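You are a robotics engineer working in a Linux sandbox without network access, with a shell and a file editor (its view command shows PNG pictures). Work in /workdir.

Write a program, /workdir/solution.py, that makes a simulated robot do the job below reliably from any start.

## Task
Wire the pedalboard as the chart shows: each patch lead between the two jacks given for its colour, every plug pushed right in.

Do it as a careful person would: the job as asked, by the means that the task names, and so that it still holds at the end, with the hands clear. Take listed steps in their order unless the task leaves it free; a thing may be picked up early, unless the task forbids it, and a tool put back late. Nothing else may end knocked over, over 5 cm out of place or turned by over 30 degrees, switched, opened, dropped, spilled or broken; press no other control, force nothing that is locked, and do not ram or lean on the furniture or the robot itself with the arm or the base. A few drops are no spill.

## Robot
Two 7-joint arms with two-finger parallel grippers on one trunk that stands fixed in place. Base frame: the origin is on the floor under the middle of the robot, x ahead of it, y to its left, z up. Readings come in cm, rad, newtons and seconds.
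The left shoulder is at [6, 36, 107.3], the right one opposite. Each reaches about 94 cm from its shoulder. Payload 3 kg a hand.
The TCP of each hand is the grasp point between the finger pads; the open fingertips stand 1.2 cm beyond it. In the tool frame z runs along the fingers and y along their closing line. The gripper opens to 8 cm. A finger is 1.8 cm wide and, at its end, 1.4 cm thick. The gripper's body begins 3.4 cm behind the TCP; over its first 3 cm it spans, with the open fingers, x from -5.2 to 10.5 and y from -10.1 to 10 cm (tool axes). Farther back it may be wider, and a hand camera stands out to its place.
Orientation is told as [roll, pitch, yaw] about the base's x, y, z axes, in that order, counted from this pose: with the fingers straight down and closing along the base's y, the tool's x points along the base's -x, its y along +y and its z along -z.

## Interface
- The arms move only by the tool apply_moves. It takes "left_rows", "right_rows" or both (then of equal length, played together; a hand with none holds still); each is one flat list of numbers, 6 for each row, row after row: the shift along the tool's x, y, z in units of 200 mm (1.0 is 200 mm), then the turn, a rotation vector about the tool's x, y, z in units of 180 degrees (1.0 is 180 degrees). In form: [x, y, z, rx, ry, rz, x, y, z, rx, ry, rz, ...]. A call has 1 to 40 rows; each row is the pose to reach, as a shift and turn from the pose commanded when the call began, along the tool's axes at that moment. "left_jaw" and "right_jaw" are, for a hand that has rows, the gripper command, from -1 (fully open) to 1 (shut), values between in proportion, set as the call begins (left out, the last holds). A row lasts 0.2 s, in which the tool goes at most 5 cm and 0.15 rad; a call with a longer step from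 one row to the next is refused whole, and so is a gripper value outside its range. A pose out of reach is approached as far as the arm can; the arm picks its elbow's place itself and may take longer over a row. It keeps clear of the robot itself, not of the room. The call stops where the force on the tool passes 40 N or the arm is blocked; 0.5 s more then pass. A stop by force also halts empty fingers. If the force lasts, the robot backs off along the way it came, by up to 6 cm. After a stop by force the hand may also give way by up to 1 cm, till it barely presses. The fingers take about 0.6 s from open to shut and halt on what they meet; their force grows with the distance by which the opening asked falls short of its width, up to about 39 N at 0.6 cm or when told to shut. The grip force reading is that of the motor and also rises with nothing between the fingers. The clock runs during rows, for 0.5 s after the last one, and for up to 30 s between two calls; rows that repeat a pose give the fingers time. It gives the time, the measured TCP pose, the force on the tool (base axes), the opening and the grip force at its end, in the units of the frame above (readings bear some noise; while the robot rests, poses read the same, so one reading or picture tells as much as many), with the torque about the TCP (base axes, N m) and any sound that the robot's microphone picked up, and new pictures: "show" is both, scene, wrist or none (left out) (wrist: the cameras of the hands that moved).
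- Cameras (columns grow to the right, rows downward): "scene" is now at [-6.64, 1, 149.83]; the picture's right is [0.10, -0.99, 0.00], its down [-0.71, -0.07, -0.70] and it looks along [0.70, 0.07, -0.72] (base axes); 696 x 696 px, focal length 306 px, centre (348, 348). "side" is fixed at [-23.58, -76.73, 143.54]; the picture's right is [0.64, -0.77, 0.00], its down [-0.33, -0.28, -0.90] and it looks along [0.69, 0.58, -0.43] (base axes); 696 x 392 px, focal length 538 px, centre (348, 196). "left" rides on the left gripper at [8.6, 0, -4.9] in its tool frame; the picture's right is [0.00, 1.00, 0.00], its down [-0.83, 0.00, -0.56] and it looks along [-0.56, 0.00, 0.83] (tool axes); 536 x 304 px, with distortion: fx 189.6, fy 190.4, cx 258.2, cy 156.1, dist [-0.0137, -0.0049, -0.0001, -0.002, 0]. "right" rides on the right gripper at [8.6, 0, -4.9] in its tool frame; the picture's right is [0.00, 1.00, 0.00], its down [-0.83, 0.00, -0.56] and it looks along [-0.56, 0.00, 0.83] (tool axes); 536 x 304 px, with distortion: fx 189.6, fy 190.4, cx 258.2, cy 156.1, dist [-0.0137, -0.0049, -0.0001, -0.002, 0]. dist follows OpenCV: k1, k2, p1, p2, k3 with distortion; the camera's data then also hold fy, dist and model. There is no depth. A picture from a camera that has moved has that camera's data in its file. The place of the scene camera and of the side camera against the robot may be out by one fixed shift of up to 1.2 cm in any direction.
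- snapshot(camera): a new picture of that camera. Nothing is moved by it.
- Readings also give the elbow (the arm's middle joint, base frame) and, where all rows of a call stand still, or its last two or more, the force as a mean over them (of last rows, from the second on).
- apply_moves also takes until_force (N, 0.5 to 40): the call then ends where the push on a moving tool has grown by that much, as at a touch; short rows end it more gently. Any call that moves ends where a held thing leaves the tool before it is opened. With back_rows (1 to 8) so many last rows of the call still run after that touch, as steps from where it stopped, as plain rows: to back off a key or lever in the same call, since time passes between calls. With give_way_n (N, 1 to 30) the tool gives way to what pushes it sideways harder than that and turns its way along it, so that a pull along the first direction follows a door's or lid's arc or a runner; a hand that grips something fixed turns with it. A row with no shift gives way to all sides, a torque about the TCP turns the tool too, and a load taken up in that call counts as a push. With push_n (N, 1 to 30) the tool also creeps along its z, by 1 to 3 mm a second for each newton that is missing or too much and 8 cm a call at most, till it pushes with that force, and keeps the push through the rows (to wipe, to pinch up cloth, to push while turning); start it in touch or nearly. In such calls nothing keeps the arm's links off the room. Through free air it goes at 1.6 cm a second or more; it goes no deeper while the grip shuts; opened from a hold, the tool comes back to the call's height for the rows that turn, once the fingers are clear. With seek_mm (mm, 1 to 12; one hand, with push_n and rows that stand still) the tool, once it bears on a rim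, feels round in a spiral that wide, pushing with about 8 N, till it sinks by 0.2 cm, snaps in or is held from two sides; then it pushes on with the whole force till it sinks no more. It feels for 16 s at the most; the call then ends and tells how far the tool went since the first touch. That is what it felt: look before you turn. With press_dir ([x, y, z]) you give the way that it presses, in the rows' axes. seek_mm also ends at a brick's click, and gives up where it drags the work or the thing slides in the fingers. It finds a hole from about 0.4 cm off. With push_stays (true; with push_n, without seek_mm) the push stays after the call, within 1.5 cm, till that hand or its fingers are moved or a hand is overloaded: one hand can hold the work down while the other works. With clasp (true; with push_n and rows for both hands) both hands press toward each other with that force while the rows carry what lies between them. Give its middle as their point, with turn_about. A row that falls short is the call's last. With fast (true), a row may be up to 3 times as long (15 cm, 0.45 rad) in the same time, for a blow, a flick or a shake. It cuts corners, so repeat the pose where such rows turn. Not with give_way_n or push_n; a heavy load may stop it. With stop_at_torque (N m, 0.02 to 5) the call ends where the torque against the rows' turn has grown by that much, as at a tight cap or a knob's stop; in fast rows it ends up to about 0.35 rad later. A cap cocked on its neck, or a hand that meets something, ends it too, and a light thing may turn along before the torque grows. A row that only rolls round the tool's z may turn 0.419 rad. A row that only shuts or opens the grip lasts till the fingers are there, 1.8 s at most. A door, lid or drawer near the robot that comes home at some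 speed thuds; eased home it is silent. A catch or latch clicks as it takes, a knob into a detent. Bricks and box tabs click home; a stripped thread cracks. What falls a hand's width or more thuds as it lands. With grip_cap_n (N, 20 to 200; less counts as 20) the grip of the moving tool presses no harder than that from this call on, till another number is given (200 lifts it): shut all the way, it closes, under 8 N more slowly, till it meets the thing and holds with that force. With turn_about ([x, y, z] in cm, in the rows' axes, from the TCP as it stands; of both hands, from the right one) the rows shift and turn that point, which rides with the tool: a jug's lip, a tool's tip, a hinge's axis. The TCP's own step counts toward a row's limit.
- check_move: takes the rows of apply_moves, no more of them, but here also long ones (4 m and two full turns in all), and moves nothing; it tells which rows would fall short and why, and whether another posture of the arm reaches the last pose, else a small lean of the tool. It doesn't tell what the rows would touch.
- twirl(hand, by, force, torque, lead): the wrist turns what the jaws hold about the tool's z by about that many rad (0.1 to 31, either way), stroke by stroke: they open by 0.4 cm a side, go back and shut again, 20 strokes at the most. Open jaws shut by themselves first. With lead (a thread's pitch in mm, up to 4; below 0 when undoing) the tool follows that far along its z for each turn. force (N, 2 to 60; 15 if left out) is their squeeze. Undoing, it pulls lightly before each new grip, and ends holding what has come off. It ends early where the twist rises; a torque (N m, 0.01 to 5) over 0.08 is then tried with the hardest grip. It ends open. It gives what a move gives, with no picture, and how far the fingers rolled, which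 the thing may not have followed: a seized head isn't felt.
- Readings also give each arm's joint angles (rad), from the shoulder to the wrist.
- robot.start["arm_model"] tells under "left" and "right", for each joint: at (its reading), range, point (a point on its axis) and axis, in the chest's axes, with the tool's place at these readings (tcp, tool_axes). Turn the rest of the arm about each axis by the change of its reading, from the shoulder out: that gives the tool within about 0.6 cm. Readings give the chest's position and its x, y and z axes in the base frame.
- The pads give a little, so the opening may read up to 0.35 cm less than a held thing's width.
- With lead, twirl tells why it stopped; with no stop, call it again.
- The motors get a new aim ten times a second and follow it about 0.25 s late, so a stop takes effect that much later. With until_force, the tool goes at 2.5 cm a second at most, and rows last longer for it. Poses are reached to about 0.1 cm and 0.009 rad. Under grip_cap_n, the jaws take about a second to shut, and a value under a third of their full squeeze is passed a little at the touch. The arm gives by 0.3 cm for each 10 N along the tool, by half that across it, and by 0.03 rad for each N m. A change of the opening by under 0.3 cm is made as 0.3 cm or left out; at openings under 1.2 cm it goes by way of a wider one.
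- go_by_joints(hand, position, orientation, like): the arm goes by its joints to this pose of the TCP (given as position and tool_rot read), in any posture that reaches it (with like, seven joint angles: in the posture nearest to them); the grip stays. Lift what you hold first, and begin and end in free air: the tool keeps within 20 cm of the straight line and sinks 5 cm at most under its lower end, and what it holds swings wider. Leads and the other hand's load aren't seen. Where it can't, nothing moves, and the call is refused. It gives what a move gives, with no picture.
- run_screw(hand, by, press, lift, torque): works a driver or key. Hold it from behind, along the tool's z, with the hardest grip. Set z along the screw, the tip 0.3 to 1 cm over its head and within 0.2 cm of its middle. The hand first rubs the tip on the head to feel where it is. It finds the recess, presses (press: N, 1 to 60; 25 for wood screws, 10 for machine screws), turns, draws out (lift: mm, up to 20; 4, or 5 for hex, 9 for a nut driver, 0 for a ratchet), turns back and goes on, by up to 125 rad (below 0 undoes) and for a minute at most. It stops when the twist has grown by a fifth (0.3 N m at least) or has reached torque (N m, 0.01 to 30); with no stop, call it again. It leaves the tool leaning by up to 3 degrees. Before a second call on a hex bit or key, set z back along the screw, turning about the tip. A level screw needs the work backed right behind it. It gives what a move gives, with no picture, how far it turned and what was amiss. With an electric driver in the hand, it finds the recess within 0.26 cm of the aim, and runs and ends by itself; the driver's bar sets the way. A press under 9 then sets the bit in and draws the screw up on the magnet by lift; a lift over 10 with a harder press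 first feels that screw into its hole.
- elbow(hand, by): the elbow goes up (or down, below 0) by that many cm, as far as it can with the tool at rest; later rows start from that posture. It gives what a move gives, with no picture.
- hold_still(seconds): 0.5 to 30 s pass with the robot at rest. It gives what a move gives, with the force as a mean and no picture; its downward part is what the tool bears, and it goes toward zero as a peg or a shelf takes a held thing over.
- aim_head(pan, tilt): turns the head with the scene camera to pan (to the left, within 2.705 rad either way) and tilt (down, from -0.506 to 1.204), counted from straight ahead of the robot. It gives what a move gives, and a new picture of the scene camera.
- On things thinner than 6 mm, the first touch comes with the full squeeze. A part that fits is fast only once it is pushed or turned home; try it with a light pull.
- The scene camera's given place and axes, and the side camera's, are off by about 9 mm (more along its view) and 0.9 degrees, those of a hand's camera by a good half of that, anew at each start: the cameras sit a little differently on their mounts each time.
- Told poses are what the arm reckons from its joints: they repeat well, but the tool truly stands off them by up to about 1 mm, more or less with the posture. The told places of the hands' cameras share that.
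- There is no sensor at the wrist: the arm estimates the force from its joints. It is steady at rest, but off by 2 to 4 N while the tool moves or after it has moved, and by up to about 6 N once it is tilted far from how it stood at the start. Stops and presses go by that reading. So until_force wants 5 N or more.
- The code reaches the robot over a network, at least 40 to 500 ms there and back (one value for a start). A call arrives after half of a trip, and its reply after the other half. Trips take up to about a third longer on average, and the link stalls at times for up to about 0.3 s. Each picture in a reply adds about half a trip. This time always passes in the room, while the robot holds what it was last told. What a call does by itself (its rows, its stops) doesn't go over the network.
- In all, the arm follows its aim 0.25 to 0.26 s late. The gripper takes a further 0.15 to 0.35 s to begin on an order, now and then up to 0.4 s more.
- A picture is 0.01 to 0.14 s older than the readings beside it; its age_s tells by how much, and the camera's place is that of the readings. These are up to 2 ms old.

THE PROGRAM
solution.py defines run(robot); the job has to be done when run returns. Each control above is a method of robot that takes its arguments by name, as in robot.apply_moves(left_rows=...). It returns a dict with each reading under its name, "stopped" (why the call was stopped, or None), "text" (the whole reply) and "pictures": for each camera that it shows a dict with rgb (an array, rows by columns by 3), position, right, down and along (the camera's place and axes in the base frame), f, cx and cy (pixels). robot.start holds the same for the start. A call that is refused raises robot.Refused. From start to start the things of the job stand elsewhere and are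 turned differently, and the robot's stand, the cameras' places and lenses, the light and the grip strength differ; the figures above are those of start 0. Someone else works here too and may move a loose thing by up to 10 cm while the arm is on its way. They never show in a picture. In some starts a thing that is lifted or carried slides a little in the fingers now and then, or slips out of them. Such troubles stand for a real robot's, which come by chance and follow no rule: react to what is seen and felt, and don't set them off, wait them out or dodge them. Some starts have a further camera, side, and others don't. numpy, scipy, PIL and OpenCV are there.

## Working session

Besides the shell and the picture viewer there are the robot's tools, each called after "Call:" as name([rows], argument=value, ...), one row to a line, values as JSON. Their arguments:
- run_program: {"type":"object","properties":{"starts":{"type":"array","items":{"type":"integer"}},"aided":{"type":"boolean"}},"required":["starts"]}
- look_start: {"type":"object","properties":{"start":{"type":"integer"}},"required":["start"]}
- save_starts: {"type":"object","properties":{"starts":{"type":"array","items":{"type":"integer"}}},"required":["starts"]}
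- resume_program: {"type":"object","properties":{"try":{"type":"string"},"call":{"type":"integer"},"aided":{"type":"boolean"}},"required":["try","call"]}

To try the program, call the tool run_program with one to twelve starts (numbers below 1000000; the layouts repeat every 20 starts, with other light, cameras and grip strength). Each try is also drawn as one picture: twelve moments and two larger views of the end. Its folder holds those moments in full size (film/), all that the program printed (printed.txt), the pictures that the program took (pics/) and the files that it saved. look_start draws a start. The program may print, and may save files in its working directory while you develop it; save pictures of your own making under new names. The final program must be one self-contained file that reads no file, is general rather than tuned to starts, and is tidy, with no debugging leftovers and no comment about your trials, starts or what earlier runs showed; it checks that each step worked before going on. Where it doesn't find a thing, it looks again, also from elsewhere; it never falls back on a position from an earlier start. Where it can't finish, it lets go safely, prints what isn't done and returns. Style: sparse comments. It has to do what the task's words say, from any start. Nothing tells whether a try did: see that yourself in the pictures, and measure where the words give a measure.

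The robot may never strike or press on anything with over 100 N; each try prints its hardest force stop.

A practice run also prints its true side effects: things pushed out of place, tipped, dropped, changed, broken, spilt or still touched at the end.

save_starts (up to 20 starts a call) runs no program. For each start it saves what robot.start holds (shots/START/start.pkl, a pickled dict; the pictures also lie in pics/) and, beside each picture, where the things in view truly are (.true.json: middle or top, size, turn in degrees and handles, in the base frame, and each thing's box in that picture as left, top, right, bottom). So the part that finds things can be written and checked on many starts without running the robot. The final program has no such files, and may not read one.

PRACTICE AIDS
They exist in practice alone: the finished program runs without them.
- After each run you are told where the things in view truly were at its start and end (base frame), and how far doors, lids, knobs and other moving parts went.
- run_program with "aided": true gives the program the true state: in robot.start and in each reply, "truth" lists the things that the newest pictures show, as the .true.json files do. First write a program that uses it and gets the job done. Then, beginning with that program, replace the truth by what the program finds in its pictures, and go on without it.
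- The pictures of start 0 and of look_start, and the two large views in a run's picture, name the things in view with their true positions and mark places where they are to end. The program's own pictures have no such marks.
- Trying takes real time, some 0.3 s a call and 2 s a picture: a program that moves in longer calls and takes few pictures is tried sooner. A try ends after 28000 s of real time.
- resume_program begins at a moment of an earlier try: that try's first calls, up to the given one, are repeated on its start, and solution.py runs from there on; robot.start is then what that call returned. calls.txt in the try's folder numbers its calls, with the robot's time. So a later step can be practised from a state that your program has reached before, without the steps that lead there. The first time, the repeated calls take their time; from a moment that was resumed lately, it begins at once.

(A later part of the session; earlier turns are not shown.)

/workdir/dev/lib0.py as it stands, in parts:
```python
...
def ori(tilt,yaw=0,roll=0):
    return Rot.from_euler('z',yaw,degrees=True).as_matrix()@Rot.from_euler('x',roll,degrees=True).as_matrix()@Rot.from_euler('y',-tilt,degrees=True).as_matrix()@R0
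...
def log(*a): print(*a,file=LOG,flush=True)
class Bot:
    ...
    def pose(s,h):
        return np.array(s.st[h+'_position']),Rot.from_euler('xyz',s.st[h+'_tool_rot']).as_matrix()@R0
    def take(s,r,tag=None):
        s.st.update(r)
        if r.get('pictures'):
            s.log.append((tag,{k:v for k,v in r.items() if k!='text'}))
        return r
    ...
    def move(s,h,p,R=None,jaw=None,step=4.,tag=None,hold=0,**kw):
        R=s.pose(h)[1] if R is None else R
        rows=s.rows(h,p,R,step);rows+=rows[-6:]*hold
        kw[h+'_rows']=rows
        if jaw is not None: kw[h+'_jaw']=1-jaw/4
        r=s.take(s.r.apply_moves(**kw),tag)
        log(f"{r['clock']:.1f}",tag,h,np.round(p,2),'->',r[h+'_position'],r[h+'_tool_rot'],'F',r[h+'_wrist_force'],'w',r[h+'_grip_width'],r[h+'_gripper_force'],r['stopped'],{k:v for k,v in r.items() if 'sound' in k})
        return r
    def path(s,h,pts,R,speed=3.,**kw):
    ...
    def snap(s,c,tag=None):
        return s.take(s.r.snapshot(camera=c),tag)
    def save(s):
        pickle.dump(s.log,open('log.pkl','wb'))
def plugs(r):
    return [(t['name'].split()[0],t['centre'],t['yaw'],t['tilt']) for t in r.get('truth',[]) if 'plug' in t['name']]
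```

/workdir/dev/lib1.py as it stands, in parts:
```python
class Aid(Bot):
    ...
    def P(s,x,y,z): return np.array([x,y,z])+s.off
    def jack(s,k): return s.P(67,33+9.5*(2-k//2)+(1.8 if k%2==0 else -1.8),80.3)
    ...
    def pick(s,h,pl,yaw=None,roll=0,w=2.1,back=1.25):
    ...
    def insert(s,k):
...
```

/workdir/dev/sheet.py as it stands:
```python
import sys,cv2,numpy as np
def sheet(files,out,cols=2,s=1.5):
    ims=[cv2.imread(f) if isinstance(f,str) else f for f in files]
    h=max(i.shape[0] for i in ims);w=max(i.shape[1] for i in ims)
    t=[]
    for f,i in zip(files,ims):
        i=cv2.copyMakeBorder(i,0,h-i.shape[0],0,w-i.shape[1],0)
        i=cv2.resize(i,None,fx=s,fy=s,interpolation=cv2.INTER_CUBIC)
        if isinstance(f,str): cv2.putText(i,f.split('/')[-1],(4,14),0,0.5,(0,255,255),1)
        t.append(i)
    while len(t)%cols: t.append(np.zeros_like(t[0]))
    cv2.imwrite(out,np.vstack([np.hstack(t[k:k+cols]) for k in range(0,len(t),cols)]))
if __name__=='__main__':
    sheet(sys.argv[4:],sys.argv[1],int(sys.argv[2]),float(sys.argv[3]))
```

```bash
cd /workdir; for s in 7 13 14; do echo == $s; grep -E "JACK|PROF" runs/010_start$s/log.txt; done; cat dev/e7.py; cat runs/009_start3/log.txt | tail -30
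```

```text
== 7
JACK 8 [([72.1, 4.5, 76.6], -98.0, 90), ([66.8, 15.7, 80.3], -90.0, 90)] [([61.5, 23.0, 75.4], -90.0)]
   PROF [-3.36 -0.   -0.03] [-3.6, -2.2, 1.7]
   PROF [-3.01 -0.   -0.01] [-3.5, -2.0, 0.9] None
   PROF [-2.78  0.01 -0.03] [-6.5, -0.8, 1.7] None
   PROF [-2.52  0.01 -0.01] [-8.8, -0.4, 2.3] None
   PROF [-2.11 -0.01 -0.03] [-7.8, -1.0, 1.6] None
   PROF [-1.81 -0.01 -0.03] [-8.6, -0.3, 3.4] None
   PROF [-1.65 -0.01 -0.02] [-14.3, 0.8, 4.9] snap
   PROF [-1.5  -0.06 -0.01] [-19.9, 2.0, 6.3] None
JACK 7 [([71.8, 4.9, 76.6], 72.0, 90), ([66.8, 21.6, 80.3], -90.0, 90)] [([61.5, 23.0, 75.4], -90.0)]
   PROF [-3.37  0.01 -0.03] [-2.9, -1.8, -0.2]
   PROF [-3.02 -0.02 -0.02] [-3.4, -1.5, 0.5] None
   PROF [-2.72 -0.03 -0.03] [-5.8, -1.0, 1.2] None
   PROF [-2.55 -0.03 -0.01] [-10.3, -0.4, 2.6] None
   PROF [-2.15 -0.05 -0.02] [-8.9, 0.4, 2.3] None
   PROF [-1.89 -0.03  0.  ] [-9.0, 0.6, 2.0] None
   PROF [-1.55 -0.03  0.  ] [-9.7, 0.4, 1.7] snap
   PROF [-1.54 -0.06  0.  ] [-21.2, 1.8, 4.9] None
JACK 1 [([62.6, 17.7, 76.7], 25.0, 92), ([66.8, 50.2, 80.3], -90.0, 90)] [([61.6, 23.0, 75.4], -90.0)]
   PROF [-3.42 -0.05  0.01] [-3.0, -2.1, 1.3]
   PROF [-2.97 -0.05  0.  ] [-2.7, -2.4, 1.1] None
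   PROF [-2.77 -0.07 -0.02] [-5.6, -1.6, 2.2] None
   PROF [-2.52 -0.06  0.  ] [-8.6, -1.3, 3.1] None
   PROF [-2.23 -0.05  0.  ] [-10.1, -1.6, 2.6] None
   PROF [-1.82 -0.03 -0.01] [-9.6, -2.9, 2.3] None
   PROF [-1.59 -0.04 -0.02] [-13.0, -3.4, 3.8] snap
   PROF [-1.54 -0.04 -0.02] [-20.3, -3.5, 5.5] None
JACK 0 [([63.7, 18.2, 76.6], -155.0, 90), ([67.1, 53.8, 80.3], -90.0, 90)] [([61.7, 23.0, 75.4], -90.0)]
   PROF [-3.35 -0.01  0.01] [-3.4, -1.3, 1.5]
   PROF [-3.08 -0.03 -0.01] [-3.8, 0.0, 1.6] None
   PROF [-2.71 -0.02 -0.01] [-4.9, -0.8, 1.5] None
   PROF [-2.55 -0.02 -0.01] [-8.7, -1.6, 2.2] None
   PROF [-2.25 -0.02  0.  ] [-8.9, -2.3, 1.7] None
   PROF [-1.85 -0.02 -0.01] [-8.5, -2.6, 2.5] None
   PROF [-1.49 -0.05  0.01] [-8.1, -2.6, 2.5] snap
   PROF [-1.46 -0.05  0.01] [-17.5, -2.7, 5.0] None
   PROF [-1.19  0.02  0.01] [-19.5, -1.7, 7.0] None
== 13
JACK 8 [([72.6, 4.4, 76.6], -97.0, 90), ([65.5, 15.8, 80.2], -90.0, 91)] [([66.5, 28.0, 75.4], -90.0)]
   PROF [-3.49 -0.01 -0.04] [-6.1, -0.4, 0.1]
   PROF [-3.22 -0.01 -0.08] [-10.4, -0.1, 1.4] None
   PROF [-2.92 -0.02 -0.08] [-12.0, -0.7, 3.0] None
   PROF [-2.82 -0.05 -0.04] [-19.1, -0.2, 4.1] None
JACK 7 [([72.5, 4.7, 76.6], 74.0, 90), ([65.6, 21.7, 80.3], -90.0, 91)] [([66.5, 28.0, 75.4], -90.0)]
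   PROF [-3.49 -0.01 -0.06] [-4.1, 0.3, -0.4]
   PROF [-3.3  -0.04 -0.06] [-8.1, 1.5, 1.2] None
   PROF [-2.95 -0.05 -0.06] [-10.0, 3.0, -1.5] None
   PROF [-2.79 -0.05 -0.04] [-17.8, 1.9, 0.6] None
   PROF [-2.63 -0.05 -0.03] [-24.8, 2.5, 3.8] None
JACK 1 [([62.0, 17.3, 76.6], 26.0, 90), ([65.6, 50.2, 80.2], -90.0, 91)] [([66.5, 28.0, 75.4], -90.0)]
   PROF [-3.45 -0.01 -0.01] [-5.1, -0.3, 0.6]
   PROF [-3.24  0.   -0.07] [-8.7, -0.3, 1.3] None
   PROF [-2.92 -0.01 -0.07] [-8.0, -1.3, -0.1] None
   PROF [-2.81  0.   -0.06] [-15.7, -1.4, 3.7] None
   PROF [-2.63  0.01 -0.06] [-20.6, -1.9, 6.5] None
JACK 0 [([62.9, 18.7, 76.6], -164.0, 90), ([67.3, 54.0, 80.3], -91.0, 90)] []
   PROF [-3.37  0.01 -0.02] [-4.9, -1.2, 0.4]
   PROF [-3.07 -0.02 -0.02] [-6.3, -1.0, 1.3] None
   PROF [-2.68 -0.03 -0.02] [-6.4, -2.1, 0.0] None
   PROF [-2.58  0.    0.01] [-12.9, -4.6, 1.4] None
   PROF [-2.47  0.03  0.02] [-17.8, -4.6, 2.7] None
   PROF [-2.07  0.06  0.  ] [-18.0, -2.8, 2.8] None
   PROF [-1.81  0.07  0.  ] [-17.3, -2.4, 1.9] None
   PROF [-1.44  0.12  0.01] [-18.7, -0.8, 3.4] None
   PROF [-0.88  0.19  0.01] [-14.2, 2.0, 2.9] None
== 14
JACK 8 [([72.9, 4.5, 76.6], -97.0, 90), ([66.8, 15.7, 80.3], -90.0, 90)] [([66.5, 23.0, 75.4], -90.0)]
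   PROF [-3.37 -0.    0.  ] [-4.4, 1.5, 0.4]
   PROF [-3.01 -0.02 -0.01] [-3.4, 1.2, 0.5] None
   PROF [-2.79 -0.03 -0.01] [-6.8, 2.4, 1.3] None
   PROF [-2.54 -0.04  0.02] [-9.9, 3.3, 1.4] None
   PROF [-2.16 -0.03  0.03] [-9.3, 2.6, 1.4] None
   PROF [-1.77 -0.03  0.04] [-11.4, 2.3, 1.9] snap
   PROF [-1.63 -0.02  0.02] [-15.5, 2.4, 2.5] None
   PROF [-1.45 -0.06  0.02] [-21.2, 2.2, 3.8] None
JACK 7 [([72.8, 4.8, 76.6], 74.0, 91), ([66.8, 21.6, 80.3], -90.0, 90)] [([66.6, 23.0, 75.4], -90.0)]
   PROF [-3.36 -0.04 -0.01] [-3.6, 0.5, -1.7]
   PROF [-2.98 -0.03 -0.01] [-4.9, 1.7, -0.9] None
   PROF [-2.62 -0.03 -0.02] [-7.5, 2.8, 0.0] None
   PROF [-2.47 -0.04 -0.01] [-11.1, 3.8, 1.4] None
   PROF [-2.06 -0.04  0.01] [-11.3, 3.0, 1.4] None
   PROF [-1.76 -0.03  0.01] [-10.9, 1.8, 2.1] None
   PROF [-1.47 -0.05  0.01] [-13.3, 1.6, 2.1] snap
   PROF [-1.44 -0.07  0.02] [-23.4, 3.3, 4.1] None
JACK 1 [([61.2, 18.9, 76.6], 22.0, 91), ([66.9, 50.2, 80.3], -90.0, 91)] [([66.6, 23.0, 75.4], -90.0)]
   PROF [-3.54 -0.01 -0.16] [-10.5, -1.5, -1.8]
   PROF [-3.26 -0.01 -0.08] [-13.0, -0.5, 0.6] None
   PROF [-2.91 -0.02 -0.04] [-8.9, -0.5, 0.8] None
   PROF [-2.76 -0.03 -0.01] [-16.6, -0.1, 3.6] None
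   PROF [-2.41 -0.05  0.04] [-17.9, 0.0, 7.0] None
   PROF [-2.02 -0.03  0.03] [-17.9, 1.4, 7.0] None
   PROF [-1.65 -0.03  0.06] [-17.0, 0.6, 5.6] None
   PROF [-1.32 -0.02  0.03] [-17.2, 0.1, 6.3] snap
   PROF [-1.23 -0.02  0.05] [-24.4, 0.5, 7.9] None
JACK 0 [([63.3, 19.8, 76.6], -157.0, 90), ([67.0, 53.8, 80.3], -90.0, 91)] [([66.7, 23.0, 75.4], -90.0)]
   PROF [-3.32 -0.02 -0.02] [-2.4, 2.9, -0.1]
   PROF [-3.11 -0.03 -0.02] [-7.1, 2.5, 1.4] None
   PROF [-2.77 -0.06 -0.02] [-8.6, 3.0, 1.0] None
   PROF [-2.57 -0.04  0.  ] [-10.6, 3.1, 0.1] None
   PROF [-2.33 -0.04  0.04] [-15.3, 2.8, 3.0] None
   PROF [-1.97 -0.03  0.07] [-17.9, 0.3, 5.8] None
   PROF [-1.66 -0.05  0.06] [-17.7, 0.6, 5.0] None
   PROF [-1.27 -0.05  0.05] [-18.3, 1.7, 5.3] None
   PROF [-1.06 -0.05  0.09] [-20.4, 1.4, 6.1] snap
def run(robot):
    b=Bot(robot)
    try:
        p,R=b.pose('left');print(p,plugs(robot.start))
        t=time.time()
        for k in range(9):
            rows=[float(v) for j in (1,2,3,3) for v in np.r_[R.T@[(0.6 if k<4 else 0.4)*j/3,0,0]/20,0,0,0]]
            r=b.take(robot.apply_moves(left_rows=rows))
            print(k,r['left_position'],r['left_tool_rot'],r['left_wrist_force'],r['left_moment'],r['stopped'],r.get('heard'))
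            if r['stopped'] or r['left_wrist_force'][0]<-24: break
        r=b.snap('left');print(plugs(r))
        print(time.time()-t)
    finally:
        b.save()
```

```bash
cd /workdir; python -c "
import sys;sys.path.insert(0,'dev')
from sheet import sheet
sheet(['runs/010_start3/pics/005_left.png','runs/010_start3/pics/011_left.png','runs/010_start3/pics/019_left.png','runs/010_start7/pics/011_left.png'],'v/a.png',2,1.6)"; ls runs/010_start7/pics runs/010_start3/film
```

```text
runs/010_start3/film:
00_0s.png
01_6s.png
02_11s.png
03_17s.png
04_23s.png
05_29s.png
06_36s.png
07_42s.png
08_48s.png
09_53s.png
10_59s.png
11_62s.png

runs/010_start7/pics:
000_left.json
000_left.png
000_right.json
000_right.png
000_scene.json
000_scene.png
000_side.json
000_side.png
005_left.json
005_left.png
011_left.json
011_left.png
022_left.json
022_left.png
025_left.json
025_left.png
036_left.json
036_left.png
042_left.json
042_left.png
052_left.json
052_left.png
056_left.json
056_left.png
068_left.json
068_left.png
```

View /workdir/v/a.png

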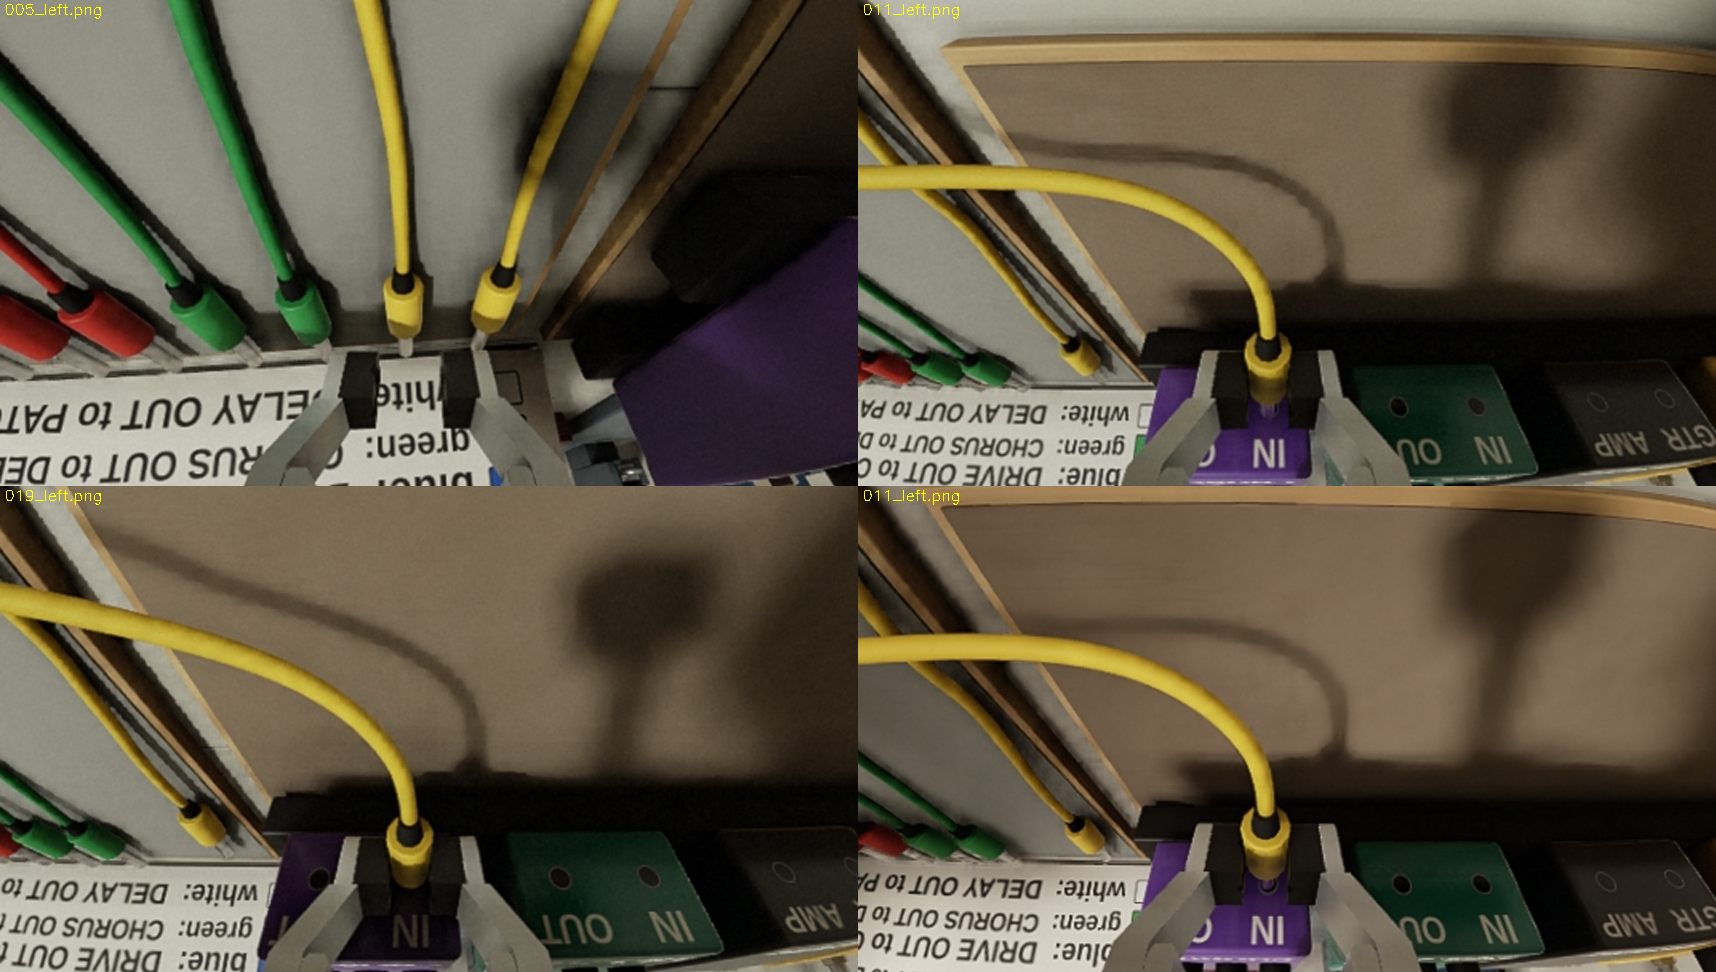

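```bash
cd /workdir; for s in 3 7 13 14; do echo == $s; grep -vE "JACK|PROF" runs/010_start$s/log.txt | cut -c1-200; done; head -c 3000 runs/010_start3/calls.txt
```

```text
== 3
2.2 None right [ 45 -55 105] -> [44.97, -54.97, 105.02] [0.004, 0.0, 0.002] F [0.9, 2.2, 0.9] w 7.99 0.1 None {}
4.1 None left [ 60.  10. 100.] -> [59.97, 9.95, 100.0] [0.0, -0.264, -0.002] F [1.9, 1.1, 1.1] w 7.99 0.0 None {}
6.0 None left [72.45  0.2  87.  ] -> [72.43, 0.19, 87.04] [0.073, -0.257, -0.012] F [0.2, 0.0, -0.4] w 2.05 0.0 None {}
7.2 over left [72.45  0.2  79.92] -> [72.44, 0.2, 79.88] [0.073, -0.258, -0.023] F [2.1, -0.3, 0.9] w 2.05 0.0 None {}
9.3 None left [72.45  0.2  77.42] -> [72.41, 0.2, 77.46] [0.073, -0.267, -0.023] F [1.1, -0.3, 2.0] w 2.05 0.0 stopped in row 3 (left hand): the force on the tool changed by as much as was asked; the 
11.4 grip left 0 -> [72.41, 0.19, 77.47] F [0.8, -0.2, 1.9] w 1.27 41.6 None
13.9 path [60.08, 4.03, 87.99] None 1.24
16.1 path [61.21, 15.79, 81.07] None 1.24
17.2 pre left [61.8  15.8  81.14] -> [61.84, 15.85, 81.24] [0.0, -0.26, -0.005] F [0.4, -0.4, 0.2] w 1.24 42.1 None {}
18.7 None left [63.7  15.8  81.14] -> [63.34, 15.82, 81.03] [-0.002, -0.26, 0.005] F [-9.1, 1.4, 0.7] w 1.24 41.9 None {}
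26.8 path [61.13, 21.67, 81.13] None 1.24
27.8 pre left [61.8  21.7  81.14] -> [61.86, 21.68, 81.12] [0.004, -0.258, -0.005] F [-0.7, 0.3, 0.5] w 1.24 41.8 None {}
29.4 None left [63.7  21.7  81.14] -> [63.5, 21.74, 81.06] [-0.003, -0.256, -0.002] F [-6.3, 0.7, 0.0] w 1.24 42.1 None {}
39.4 path [59.89, 44.92, 98.04] None 1.24
41.9 path [61.26, 50.25, 81.12] None 1.24
43.0 pre left [61.8  50.2  81.14] -> [61.78, 50.16, 81.15] [0.002, -0.265, 0.002] F [0.0, 0.0, 0.0] w 1.24 41.7 None {}
44.5 None left [63.7  50.2  81.14] -> [63.47, 50.23, 81.14] [0.002, -0.258, -0.007] F [-7.8, -1.4, 1.8] w 1.24 41.7 None {}
52.3 path [61.2, 53.84, 81.19] None 1.24
53.4 pre left [61.8  53.8  81.14] -> [61.86, 53.73, 81.09] [0.0, -0.265, 0.002] F [0.1, -0.2, 1.0] w 1.24 42.0 None {}
55.0 None left [63.7  53.8  81.14] -> [63.58, 53.84, 81.16] [-0.002, -0.255, -0.007] F [-3.2, 0.1, 0.4] w 1.24 42.0 None {}
== 7
2.6 None right [ 45 -55 105] -> [45.1, -54.9, 104.98] [0.0, 0.0, -0.002] F [-0.3, -1.4, 1.4] w 8.0 0.0 None {}
4.0 None left [ 55.   0. 100.] -> [54.99, 0.05, 100.1] [0.003, -0.264, 0.006] F [-0.9, -0.9, 0.0] w 8.0 0.0 None {}
5.8 None left [67.45 -9.8  87.  ] -> [67.37, -9.95, 86.96] [0.07, -0.257, -0.023] F [-0.6, -0.8, -0.2] w 2.1 0.0 None {}
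7.0 over left [67.45 -9.8  79.92] -> [67.49, -9.81, 79.96] [0.07, -0.26, -0.023] F [-0.6, -0.9, 0.7] w 2.1 0.0 None {}
8.7 None left [67.45 -9.8  77.42] -> [67.44, -9.84, 77.43] [0.068, -0.26, -0.014] F [0.4, -1.0, 0.8] w 2.1 0.1 None {}
10.8 grip left 0 -> [67.43, -9.85, 77.43] F [0.3, -0.9, 2.9] w 1.3 32.4 None
13.2 path [54.97, -6.0, 87.87] None 1.3
15.4 path [56.13, 5.78, 81.05] None 1.3
16.4 pre left [56.8   5.8  81.14] -> [56.83, 5.76, 81.22] [-0.002, -0.26, 0.0] F [-0.8, -0.8, -0.1] w 1.3 32.8 None {}
17.9 None left [58.7   5.8  81.14] -> [58.64, 5.8, 81.11] [-0.002, -0.26, 0.0] F [-3.6, -2.2, 1.7] w 1.3 33.3 None {}
28.8 path [56.21, 11.64, 81.11] None 1.3
29.9 pre left [56.8  11.7  81.14] -> [56.78, 11.75, 81.15] [-0.002, -0.269, 0.0] F [-0.4, -2.0, -0.3] w 1.3 32.8 None {}
31.3 None left [58.7  11.7  81.14] -> [58.63, 11.71, 81.11] [-0.002, -0.258, 0.0] F [-2.9, -1.8, -0.2] w 1.3 32.7 None {}
44.2 path [55.05, 35.07, 97.95] None 1.3
46.6 path [56.14, 40.11, 81.17] None 1.3
47.6 pre left [56.8  40.2  81.14] -> [56.79, 40.19, 81.14] [0.0, -0.257, 0.0] F [-0.2, -2.1, 0.1] w 1.3 32.9 None {}
49.1 None left [58.7  40.2  81.14] -> [58.58, 40.15, 81.15] [-0.002, -0.266, 0.0] F [-3.0, -2.1, 1.3] w 1.3 34.1 None {}
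59.7 path [56.15, 43.8, 81.08] None 1.27
60.8 pre left [56.8  43.8  81.14] -> [56.78, 43.79, 81.14] [0.0, -0.265, 0.0] F [-1.0, -1.7, 0.9] w 1.27 33.0 None {}
62.2 None left [58.7  43.8  81.14] -> [58.65, 43.79, 81.15] [0.0, -0.265, 0.0] F [-3.4, -1.3, 1.5] w 1.3 32.7 None {}
== 13
1.9 None right [ 45 -55 105] -> [44.99, -54.99, 104.96] [0.004, -0.004, 0.002] F [0.2, 0.9, -0.1] w 8.01 0.1 None {}
3.6 None left [ 60.   5. 100.] -> [59.88, 4.98, 100.08] [-0.003, -0.263, 0.003] F [-0.2, 2.0, 0.0] w 8.01 0.1 None {}
5.7 None left [72.45 -4.8  87.  ] -> [72.43, -4.79, 86.84] [0.073, -0.257, -0.019] F [0.8, 1.6, -0.1] w 2.13 0.0 None {}
7.1 over left [72.45 -4.8  79.92] -> [72.53, -4.79, 79.94] [0.075, -0.262, -0.019] F [1.9, 1.6, -0.1] w 2.13 0.1 None {}
8.9 None left [72.45 -4.8  77.42] -> [72.45, -4.82, 77.48] [0.073, -0.262, -0.019] F [0.8, 0.6, 0.9] w 2.16 0.3 None {}
11.1 grip left 0 -> [72.43, -4.81, 77.49] F [0.4, 0.9, 0.6] w 1.27 35.9 None
13.6 path [60.0, -0.91, 87.89] None 1.27
15.9 path [61.21, 10.77, 81.12] None 1.27
17.1 pre left [61.8  10.8  81.14] -> [61.84, 10.82, 81.21] [-0.007, -0.262, 0.0] F [-1.1, 0.0, 0.5] w 1.27 35.7 None {}
18.7 None left [63.7  10.8  81.14] -> [63.51, 10.79, 81.1] [0.005, -0.259, -0.002] F [-6.1, -0.4, 0.1] w 1.27 35.9 None {}
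26.1 path [61.1, 16.73, 81.1] None 1.27
27.2 pre left [61.8  16.7  81.14] -> [61.89, 16.7, 81.17] [-0.007, -0.263, 0.004] F [0.2, 1.3, -2.1] w 1.27 35.4 None {}
28.9 None left [63.7  16.7  81.14] -> [63.51, 16.69, 81.08] [0.004, -0.26, 0.0] F [-4.1, 0.3, -0.4] w 1.27 35.7 None {}
39.4 path [60.16, 39.97, 97.92] None 1.27
42.0 path [61.22, 45.09, 81.09] None 1.27
43.1 pre left [61.8  45.2  81.14] -> [61.79, 45.25, 81.22] [0.002, -0.262, -0.002] F [-0.4, 0.4, -2.0] w 1.27 35.6 None {}
44.8 None left [63.7  45.2  81.14] -> [63.55, 45.19, 81.13] [0.0, -0.26, -0.002] F [-5.1, -0.3, 0.6] w 1.27 35.5 None {}
53.2 path [61.18, 48.78, 81.16] None 1.27
54.4 pre left [61.8  48.8  81.14] -> [61.78, 48.78, 81.17] [0.002, -0.262, -0.002] F [-0.1, 0.1, -1.8] w 1.27 36.1 None {}
56.0 None left [63.7  48.8  81.14] -> [63.63, 48.81, 81.12] [-0.005, -0.26, 0.004] F [-4.9, -1.2, 0.4] w 1.27 35.7 None {}
== 14
2.1 None right [ 45 -55 105] -> [44.99, -55.08, 105.05] [0.002, 0.0, 0.002] F [0.0, 0.5, 0.0] w 8.0 0.0 None {}
3.8 None left [ 60.   0. 100.] -> [59.99, -0.07, 99.94] [0.005, -0.264, 0.002] F [-1.1, 1.9, 0.3] w 8.0 0.0 None {}
5.8 None left [72.45 -9.8  87.  ] -> [72.36, -9.92, 87.08] [0.066, -0.262, -0.018] F [-1.3, 0.1, -1.5] w 2.15 0.1 None {}
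7.2 over left [72.45 -9.8  79.92] -> [72.45, -9.72, 79.9] [0.075, -0.255, -0.017] F [-2.3, 1.3, -1.6] w 2.15 0.0 None {}
8.9 None left [72.45 -9.8  77.42] -> [72.46, -9.8, 77.48] [0.073, -0.262, -0.026] F [-1.9, 0.2, 0.7] w 2.15 0.1 None {}
11.0 grip left 0 -> [72.46, -9.79, 77.49] F [-1.3, 0.5, -0.8] w 1.27 43.7 None
13.5 path [59.91, -6.03, 87.94] None 1.27
15.8 path [61.27, 5.81, 81.18] None 1.27
16.9 pre left [61.8   5.8  81.14] -> [61.77, 5.8, 81.08] [-0.002, -0.271, 0.002] F [-1.2, 1.7, 0.7] w 1.27 43.9 None {}
18.5 None left [63.7   5.8  81.14] -> [63.63, 5.8, 81.14] [0.0, -0.262, 0.002] F [-4.4, 1.5, 0.4] w 1.27 43.7 None {}
30.1 path [61.28, 11.66, 81.13] None 1.27
31.2 pre left [61.8  11.7  81.14] -> [61.72, 11.73, 81.1] [0.0, -0.267, 0.0] F [-0.6, -0.2, -0.6] w 1.27 43.8 None {}
32.8 None left [63.7  11.7  81.14] -> [63.64, 11.66, 81.13] [0.0, -0.264, 0.002] F [-3.6, 0.5, -1.7] w 1.27 43.7 None {}
46.4 path [60.01, 35.0, 98.04] None 1.25
48.9 path [61.24, 40.2, 81.14] None 1.25
49.9 pre left [61.8  40.2  81.14] -> [61.84, 40.16, 81.21] [0.002, -0.26, -0.002] F [-1.3, 0.2, -0.8] w 1.25 43.6 None {}
51.5 None left [63.7  40.2  81.14] -> [63.46, 40.19, 80.98] [-0.009, -0.257, -0.002] F [-10.5, -1.5, -1.8] w 1.25 43.5 None {}
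64.0 path [61.17, 43.77, 81.04] None 1.25
65.1 pre left [61.8  43.8  81.14] -> [61.76, 43.83, 81.2] [0.002, -0.267, 0.0] F [-0.5, 1.7, -2.5] w 1.25 44.0 None {}
66.7 None left [63.7  43.8  81.14] -> [63.68, 43.78, 81.12] [-0.007, -0.26, 0.004] F [-2.4, 2.9, -0.1] w 1.25 44.1 None {}
1 2.2 s apply_moves
2 4.1 s apply_moves
3 6.0 s apply_moves
4 7.2 s apply_moves
5 9.3 s apply_moves
6 11.4 s apply_moves
7 13.9 s apply_moves
8 16.1 s apply_moves
9 17.2 s apply_moves
10 18.7 s apply_moves
11 19.8 s apply_moves
12 20.9 s apply_moves
13 21.9 s apply_moves
14 23.0 s apply_moves
15 23.2 s snapshot
16 25.1 s apply_moves
17 26.8 s apply_moves
18 27.8 s apply_moves
19 29.4 s apply_moves
20 30.4 s apply_moves
21 31.5 s apply_moves
22 32.6 s apply_moves
23 33.6 s apply_moves
24 33.8 s snapshot
25 35.8 s apply_moves
26 39.4 s apply_moves
27 41.9 s apply_moves
28 43.0 s apply_moves
29 44.5 s apply_moves
30 45.6 s apply_moves
31 46.6 s apply_moves
32 47.7 s apply_moves
33 48.8 s apply_moves
34 48.9 s snapshot
35 50.9 s apply_moves
36 52.3 s apply_moves
37 53.4 s apply_moves
38 55.0 s apply_moves
39 56.0 s apply_moves
40 57.1 s apply_moves
41 58.1 s apply_moves
42 59.2 s apply_moves
43 60.3 s apply_moves
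44 60.5 s snapshot
45 62.4 s apply_moves
```

```bash
cd /workdir; cat > dev/e9.py <<'EOF'
def run(robot):
    b=Aid(robot);P=b.P;h='left';R=ori(15);t0=time.time()
    j=b.jack(7)+[0,0,0.84]
    def rel(ds,rots=None,**kw):
        Rc=b.pose(h)[1];rots=rots or [(0,0,0)]*len(ds)
        rows=[float(v) for d,w in zip(ds,rots) for v in np.r_[Rc.T@np.array(d,float)/20,Rc.T@np.array(w,float)/180]]
        r=b.take(robot.apply_moves(left_rows=rows,**kw))
        log('    ',f"{r['clock']:.1f}",np.round(np.array(r['left_position'])-j,2),r['left_tool_rot'],r['left_wrist_force'],r['left_moment'],r['left_grip_width'],r['left_gripper_force'],r.get('heard') or '',(r['stopped'] or '')[:60])
        return r
    def state():
        r=b.snap('left')
        log('  STATE',[(np.round(np.array(p)-b.off,1).tolist(),t) for c,p,y,t in plugs(r) if c=='yellow' and p[2]>78],[(np.round(t['centre']-b.off,1).tolist(),t['yaw']) for t in r['truth'] if 'board' in t['name']])
    def push(n=7,kind=None,lim=19,**kw):
        for i in range(n):
            if kind=='dither':
                ds=[(0.07,0,0.15),(0.14,0.12,0),(0.21,0,-0.15),(0.28,-0.12,0),(0.35,0,0)]
                r=rel(ds,[(0,2,0),(0,0,0),(0,-2,0),(0,0,0),(0,0,0)],**kw)
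            else: r=rel([(0.175,0,0),(0.35,0,0)],**kw)
            if r.get('heard'): return True
            if r['stopped'] or r['left_wrist_force'][0]<-lim: return False
    def back(d): rel([(-d*k/3,0,0) for k in (1,2,3)])
    def behind():
        rel([(0,0,0)]*3,left_jaw=1-2.0/4)
        q,_=b.pose(h);x=max(q[0]-j[0]-3.2,-6.5)
        b.move(h,j+[x,0,-0.1],R,step=1.5)
        rel([(0,0,0)]*3,left_jaw=1-0.9/4)
        rel([(0.2,0,0),(0.4,0,0)])
        return push(8)
    def reset():
        rel([(-0.3,0,0)]*3,left_jaw=1-2.0/4,grip_cap_n=200)
        b.move(h,j+[-2.4,0,0],R,step=1.5)
        b.move(h,j+[-1.65,0,0],R,step=0.4)
        rel([(0,0,0)]*4,left_jaw=1)
        rel([(-0.9*u,0,0) for u in range(1,7)])
    try:
        b.move('right',[45,-55,105],ori(0))
        b.move(h,P(60,10,100),R)
        b.pick(h,(P(73.7,0.2,76.6),0,90),roll=4)
        b.path(h,[P(70,0,86),P(60,4,88),j+[-7,0,1],j+[-7,0,0]],R,speed=4)
        for name in ('nominal','plain','cap','giveway','dither','regrip','behind','seek'):
            log('==',name)
            o=np.array([0,0,0] if name=='nominal' else [0,0.08,-0.15])
            b.move(h,j+o+[-6.2,0,0],R,step=0.5)
            if name=='cap': rel([(0.1,0,0)]*3,left_jaw=1,grip_cap_n=20)
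            rel([(0.3,0,0),(0.6,0,0)])
            q,_=b.pose(h);d=j+o+[-3.3,0,0]-q
            if name=='seek':
                d=j+o+[-4.9,0,0]-q;rel([d/2,d])
                r=rel([(0,0,0)]*2,push_n=15,seek_mm=3,press_dir=[float(v) for v in b.pose(h)[1].T@[1,0,0]]);log(r['text'][:400]);ok=bool(r.get('heard'))
            else:
                rel([d*k/4 for k in (1,2,3,4)],**({'give_way_n':2} if name=='giveway' else {}))
                if name in('nominal','plain','cap'): ok=push()
                if name=='giveway': ok=push(give_way_n=2)
                if name=='dither': ok=push(kind='dither')
                if name=='regrip':
                    push(3,lim=12);rel([(-0.3,0,0)]*3,left_jaw=1-1.8/4);rel([(0,0,0)]*4,left_jaw=1);ok=push()
                if name=='behind':
                    push(2,lim=12);ok=behind()
            log('  RESULT',name,ok);state()
            if not ok:
                back(0.3);log('  behind',behind());state()
            reset()
        print(time.time()-t0)
    finally:
        b.save()
EOF
cat dev/lib0.py dev/lib1.py dev/e9.py > solution.py
```

```text
(no output)
```

Call:
run_program(starts=[3,13,14,7], aided=true)

```text
start 3: the program ran to its end; ended at 275 s after 215 calls; force stops 1, the hardest at 40 N; side effects: rig yellow lead b is still touched; picture: runs/011_start3/film.png
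truly, at the start (base frame, cm): red patch lead middle [61.7, -12.5, 76.2]; red jack plug middle [73.7, -10.8, 76.6], turned -90.0 degrees; red jack plug middle [73.7, -14.2, 76.6], turned -90.0 degrees; yellow patch lead middle [61.7, 1.9, 76.2]; yellow jack plug middle [73.7, 3.6, 76.6], turned -90.0 degrees; yellow jack plug middle [73.7, 0.2, 76.6], turned -90.0 degrees; blue patch lead middle [61.7, -26.9, 76.2]; blue jack plug middle [73.7, -25.2, 76.6], turned -90.0 degrees; blue jack plug middle [73.7, -28.6, 76.6], turned -90.0 degrees; green patch lead middle [61.7, -5.3, 76.2]; green jack plug middle [73.7, -3.6, 76.6], turned -90.0 degrees; green jack plug middle [73.7, -7.0, 76.6], turned -90.0 degrees; white patch lead middle [61.7, -19.7, 76.2]; white jack plug middle [73.7, -18.0, 76.6], turned -90.0 degrees; white jack plug middle [73.7, -21.4, 76.6], turned -90.0 degrees; pedalboard middle [72.8, 33.0, 80.1], turned -90.0 degrees
truly, at the end (base frame, cm): red patch lead middle [61.7, -12.5, 76.2]; red jack plug middle [73.8, -10.8, 76.6], turned -90.0 degrees; red jack plug middle [73.8, -14.2, 76.6], turned -90.0 degrees; yellow patch lead middle [57.6, 11.3, 77.4]; yellow jack plug middle [73.0, 6.9, 75.7], turned 85.0 degrees; yellow jack plug middle [62.7, 21.6, 80.3], turned -91.0 degrees; blue patch lead middle [61.7, -26.9, 76.2]; blue jack plug middle [73.8, -25.2, 76.6], turned -90.0 degrees; blue jack plug middle [73.8, -28.6, 76.6], turned -90.0 degrees; green patch lead middle [61.7, -5.3, 76.2]; green jack plug middle [73.8, -3.6, 76.6], turned -90.0 degrees; green jack plug middle [73.8, -7.0, 76.6], turned -90.0 degrees; white patch lead middle [61.7, -19.7, 76.2]; white jack plug middle [73.8, -18.0, 76.6], turned -90.0 degrees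; white jack plug middle [73.8, -21.4, 76.6], turned -90.0 degrees; wiring board middle [67.4, 32.9, 75.4], turned -89.0 degrees
1464.9053947925568

start 13: the program ran to its end; ended at 282 s after 212 calls; force stops 0; side effects: rig yellow lead b is still touched; picture: runs/011_start13/film.png
truly, at the start (base frame, cm): red patch lead middle [61.7, -17.5, 76.2]; red jack plug middle [73.7, -15.8, 76.6], turned -90.0 degrees; red jack plug middle [73.7, -19.2, 76.6], turned -90.0 degrees; yellow patch lead middle [61.7, -3.1, 76.2]; yellow jack plug middle [73.7, -1.4, 76.6], turned -90.0 degrees; yellow jack plug middle [73.7, -4.8, 76.6], turned -90.0 degrees; blue patch lead middle [61.7, -31.9, 76.2]; blue jack plug middle [73.7, -30.2, 76.6], turned -90.0 degrees; blue jack plug middle [73.7, -33.6, 76.6], turned -90.0 degrees; green patch lead middle [61.7, -10.3, 76.2]; green jack plug middle [73.7, -8.6, 76.6], turned -90.0 degrees; green jack plug middle [73.7, -12.0, 76.6], turned -90.0 degrees; white patch lead middle [61.7, -24.7, 76.2]; white jack plug middle [73.7, -23.0, 76.6], turned -90.0 degrees; white jack plug middle [73.7, -26.4, 76.6], turned -90.0 degrees; pedalboard middle [72.8, 28.0, 80.1], turned -90.0 degrees
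truly, at the end (base frame, cm): red patch lead middle [61.7, -17.5, 76.2]; red jack plug middle [73.7, -15.8, 76.6], turned -90.0 degrees; red jack plug middle [73.7, -19.2, 76.6], turned -90.0 degrees; yellow patch lead middle [56.9, 6.1, 77.6]; yellow jack plug middle [72.7, 0.0, 76.6], turned 74.0 degrees; yellow jack plug middle [60.6, 16.7, 80.3], turned -95.0 degrees; blue patch lead middle [61.7, -31.9, 76.2]; blue jack plug middle [73.7, -30.2, 76.6], turned -90.0 degrees; blue jack plug middle [73.7, -33.7, 76.6], turned -90.0 degrees; green patch lead middle [61.7, -10.3, 76.2]; green jack plug middle [73.7, -8.6, 76.6], turned -90.0 degrees; green jack plug middle [73.7, -12.0, 76.6], turned -90.0 degrees; white patch lead middle [61.7, -24.7, 76.2]; white jack plug middle [73.7, -23.0, 76.6], turned -90.0 degrees; white jack plug middle [73.7, -26.4, 76.6], turned -90.0 degrees; wiring board middle [66.6, 28.0, 75.4], turned -90.0 degrees
1502.9491603374481

start 14: the program ran to its end; ended at 176 s after 134 calls; force stops 0; side effects: rig yellow lead b is still touched; picture: runs/011_start14/film.png
truly, at the start (base frame, cm): red patch lead middle [61.7, -22.5, 76.2]; red jack plug middle [73.7, -20.8, 76.6], turned -90.0 degrees; red jack plug middle [73.7, -24.3, 76.6], turned -90.0 degrees; yellow patch lead middle [61.7, -8.1, 76.2]; yellow jack plug middle [73.7, -6.4, 76.6], turned -90.0 degrees; yellow jack plug middle [73.7, -9.9, 76.6], turned -90.0 degrees; blue patch lead middle [61.7, -37.0, 76.2]; blue jack plug middle [73.7, -35.2, 76.6], turned -90.0 degrees; blue jack plug middle [73.7, -38.7, 76.6], turned -90.0 degrees; green patch lead middle [61.7, -15.3, 76.2]; green jack plug middle [73.7, -13.6,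 76.6], turned -90.0 degrees; green jack plug middle [73.7, -17.1, 76.6], turned -90.0 degrees; white patch lead middle [61.7, -29.7, 76.2]; white jack plug middle [73.7, -28.0, 76.6], turned -90.0 degrees; white jack plug middle [73.7, -31.5, 76.6], turned -90.0 degrees; pedalboard middle [72.8, 23.0, 80.1], turned -90.0 degrees
truly, at the end (base frame, cm): red patch lead middle [61.7, -22.5, 76.2]; red jack plug middle [73.7, -20.8, 76.6], turned -90.0 degrees; red jack plug middle [73.7, -24.3, 76.6], turned -90.0 degrees; yellow patch lead middle [57.5, 1.2, 77.6]; yellow jack plug middle [72.5, -5.2, 76.6], turned 73.0 degrees; yellow jack plug middle [61.5, 11.7, 80.4], turned -91.0 degrees; blue patch lead middle [61.7, -37.0, 76.2]; blue jack plug middle [73.7, -35.2, 76.6], turned -90.0 degrees; blue jack plug middle [73.7, -38.7, 76.6], turned -90.0 degrees; green patch lead middle [61.7, -15.3, 76.2]; green jack plug middle [73.7, -13.6, 76.6], turned -90.0 degrees; green jack plug middle [73.7, -17.1, 76.6], turned -90.0 degrees; white patch lead middle [61.7, -29.7, 76.2]; white jack plug middle [73.7, -28.0, 76.6], turned -90.0 degrees; white jack plug middle [73.7, -31.5, 76.6], turned -90.0 degrees; wiring board middle [66.6, 23.0, 75.4], turned -90.0 degrees
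923.3707678318024

start 7: the program ran to its end; ended at 166 s after 135 calls; force stops 0; side effects: rig yellow lead b is still touched; picture: runs/011_start7/film.png
truly, at the start (base frame, cm): red patch lead middle [56.7, -22.5, 76.2]; red jack plug middle [68.7, -20.8, 76.6], turned -90.0 degrees; red jack plug middle [68.7, -24.3, 76.6], turned -90.0 degrees; yellow patch lead middle [56.7, -8.1, 76.2]; yellow jack plug middle [68.7, -6.4, 76.6], turned -90.0 degrees; yellow jack plug middle [68.7, -9.9, 76.6], turned -90.0 degrees; blue patch lead middle [56.7, -37.0, 76.2]; blue jack plug middle [68.7, -35.2, 76.6], turned -90.0 degrees; blue jack plug middle [68.7, -38.7, 76.6], turned -90.0 degrees; green patch lead middle [56.7, -15.3, 76.2]; green jack plug middle [68.7, -13.6, 76.6], turned -90.0 degrees; green jack plug middle [68.7, -17.1, 76.6], turned -90.0 degrees; white patch lead middle [56.7, -29.7, 76.2]; white jack plug middle [68.7, -28.0, 76.6], turned -90.0 degrees; white jack plug middle [68.7, -31.5, 76.6], turned -90.0 degrees; pedalboard middle [67.8, 23.0, 80.1], turned -90.0 degrees
truly, at the end (base frame, cm): red patch lead middle [56.7, -22.5, 76.2]; red jack plug middle [68.7, -20.8, 76.6], turned -90.0 degrees; red jack plug middle [68.7, -24.3, 76.6], turned -90.0 degrees; yellow patch lead middle [52.8, 1.2, 77.6]; yellow jack plug middle [68.0, -5.0, 76.6], turned 74.0 degrees; yellow jack plug middle [56.8, 11.7, 80.3], turned -91.0 degrees; blue patch lead middle [56.7, -37.0, 76.2]; blue jack plug middle [68.7, -35.2, 76.6], turned -90.0 degrees; blue jack plug middle [68.7, -38.7, 76.6], turned -90.0 degrees; green patch lead middle [56.7, -15.3, 76.2]; green jack plug middle [68.7, -13.6, 76.6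], turned -90.0 degrees; green jack plug middle [68.7, -17.1, 76.6], turned -90.0 degrees; white patch lead middle [56.7, -29.7, 76.2]; white jack plug middle [68.7, -28.0, 76.6], turned -90.0 degrees; white jack plug middle [68.7, -31.5, 76.6], turned -90.0 degrees; wiring board middle [61.6, 23.0, 75.4], turned -90.0 degrees
904.9712085723877
```

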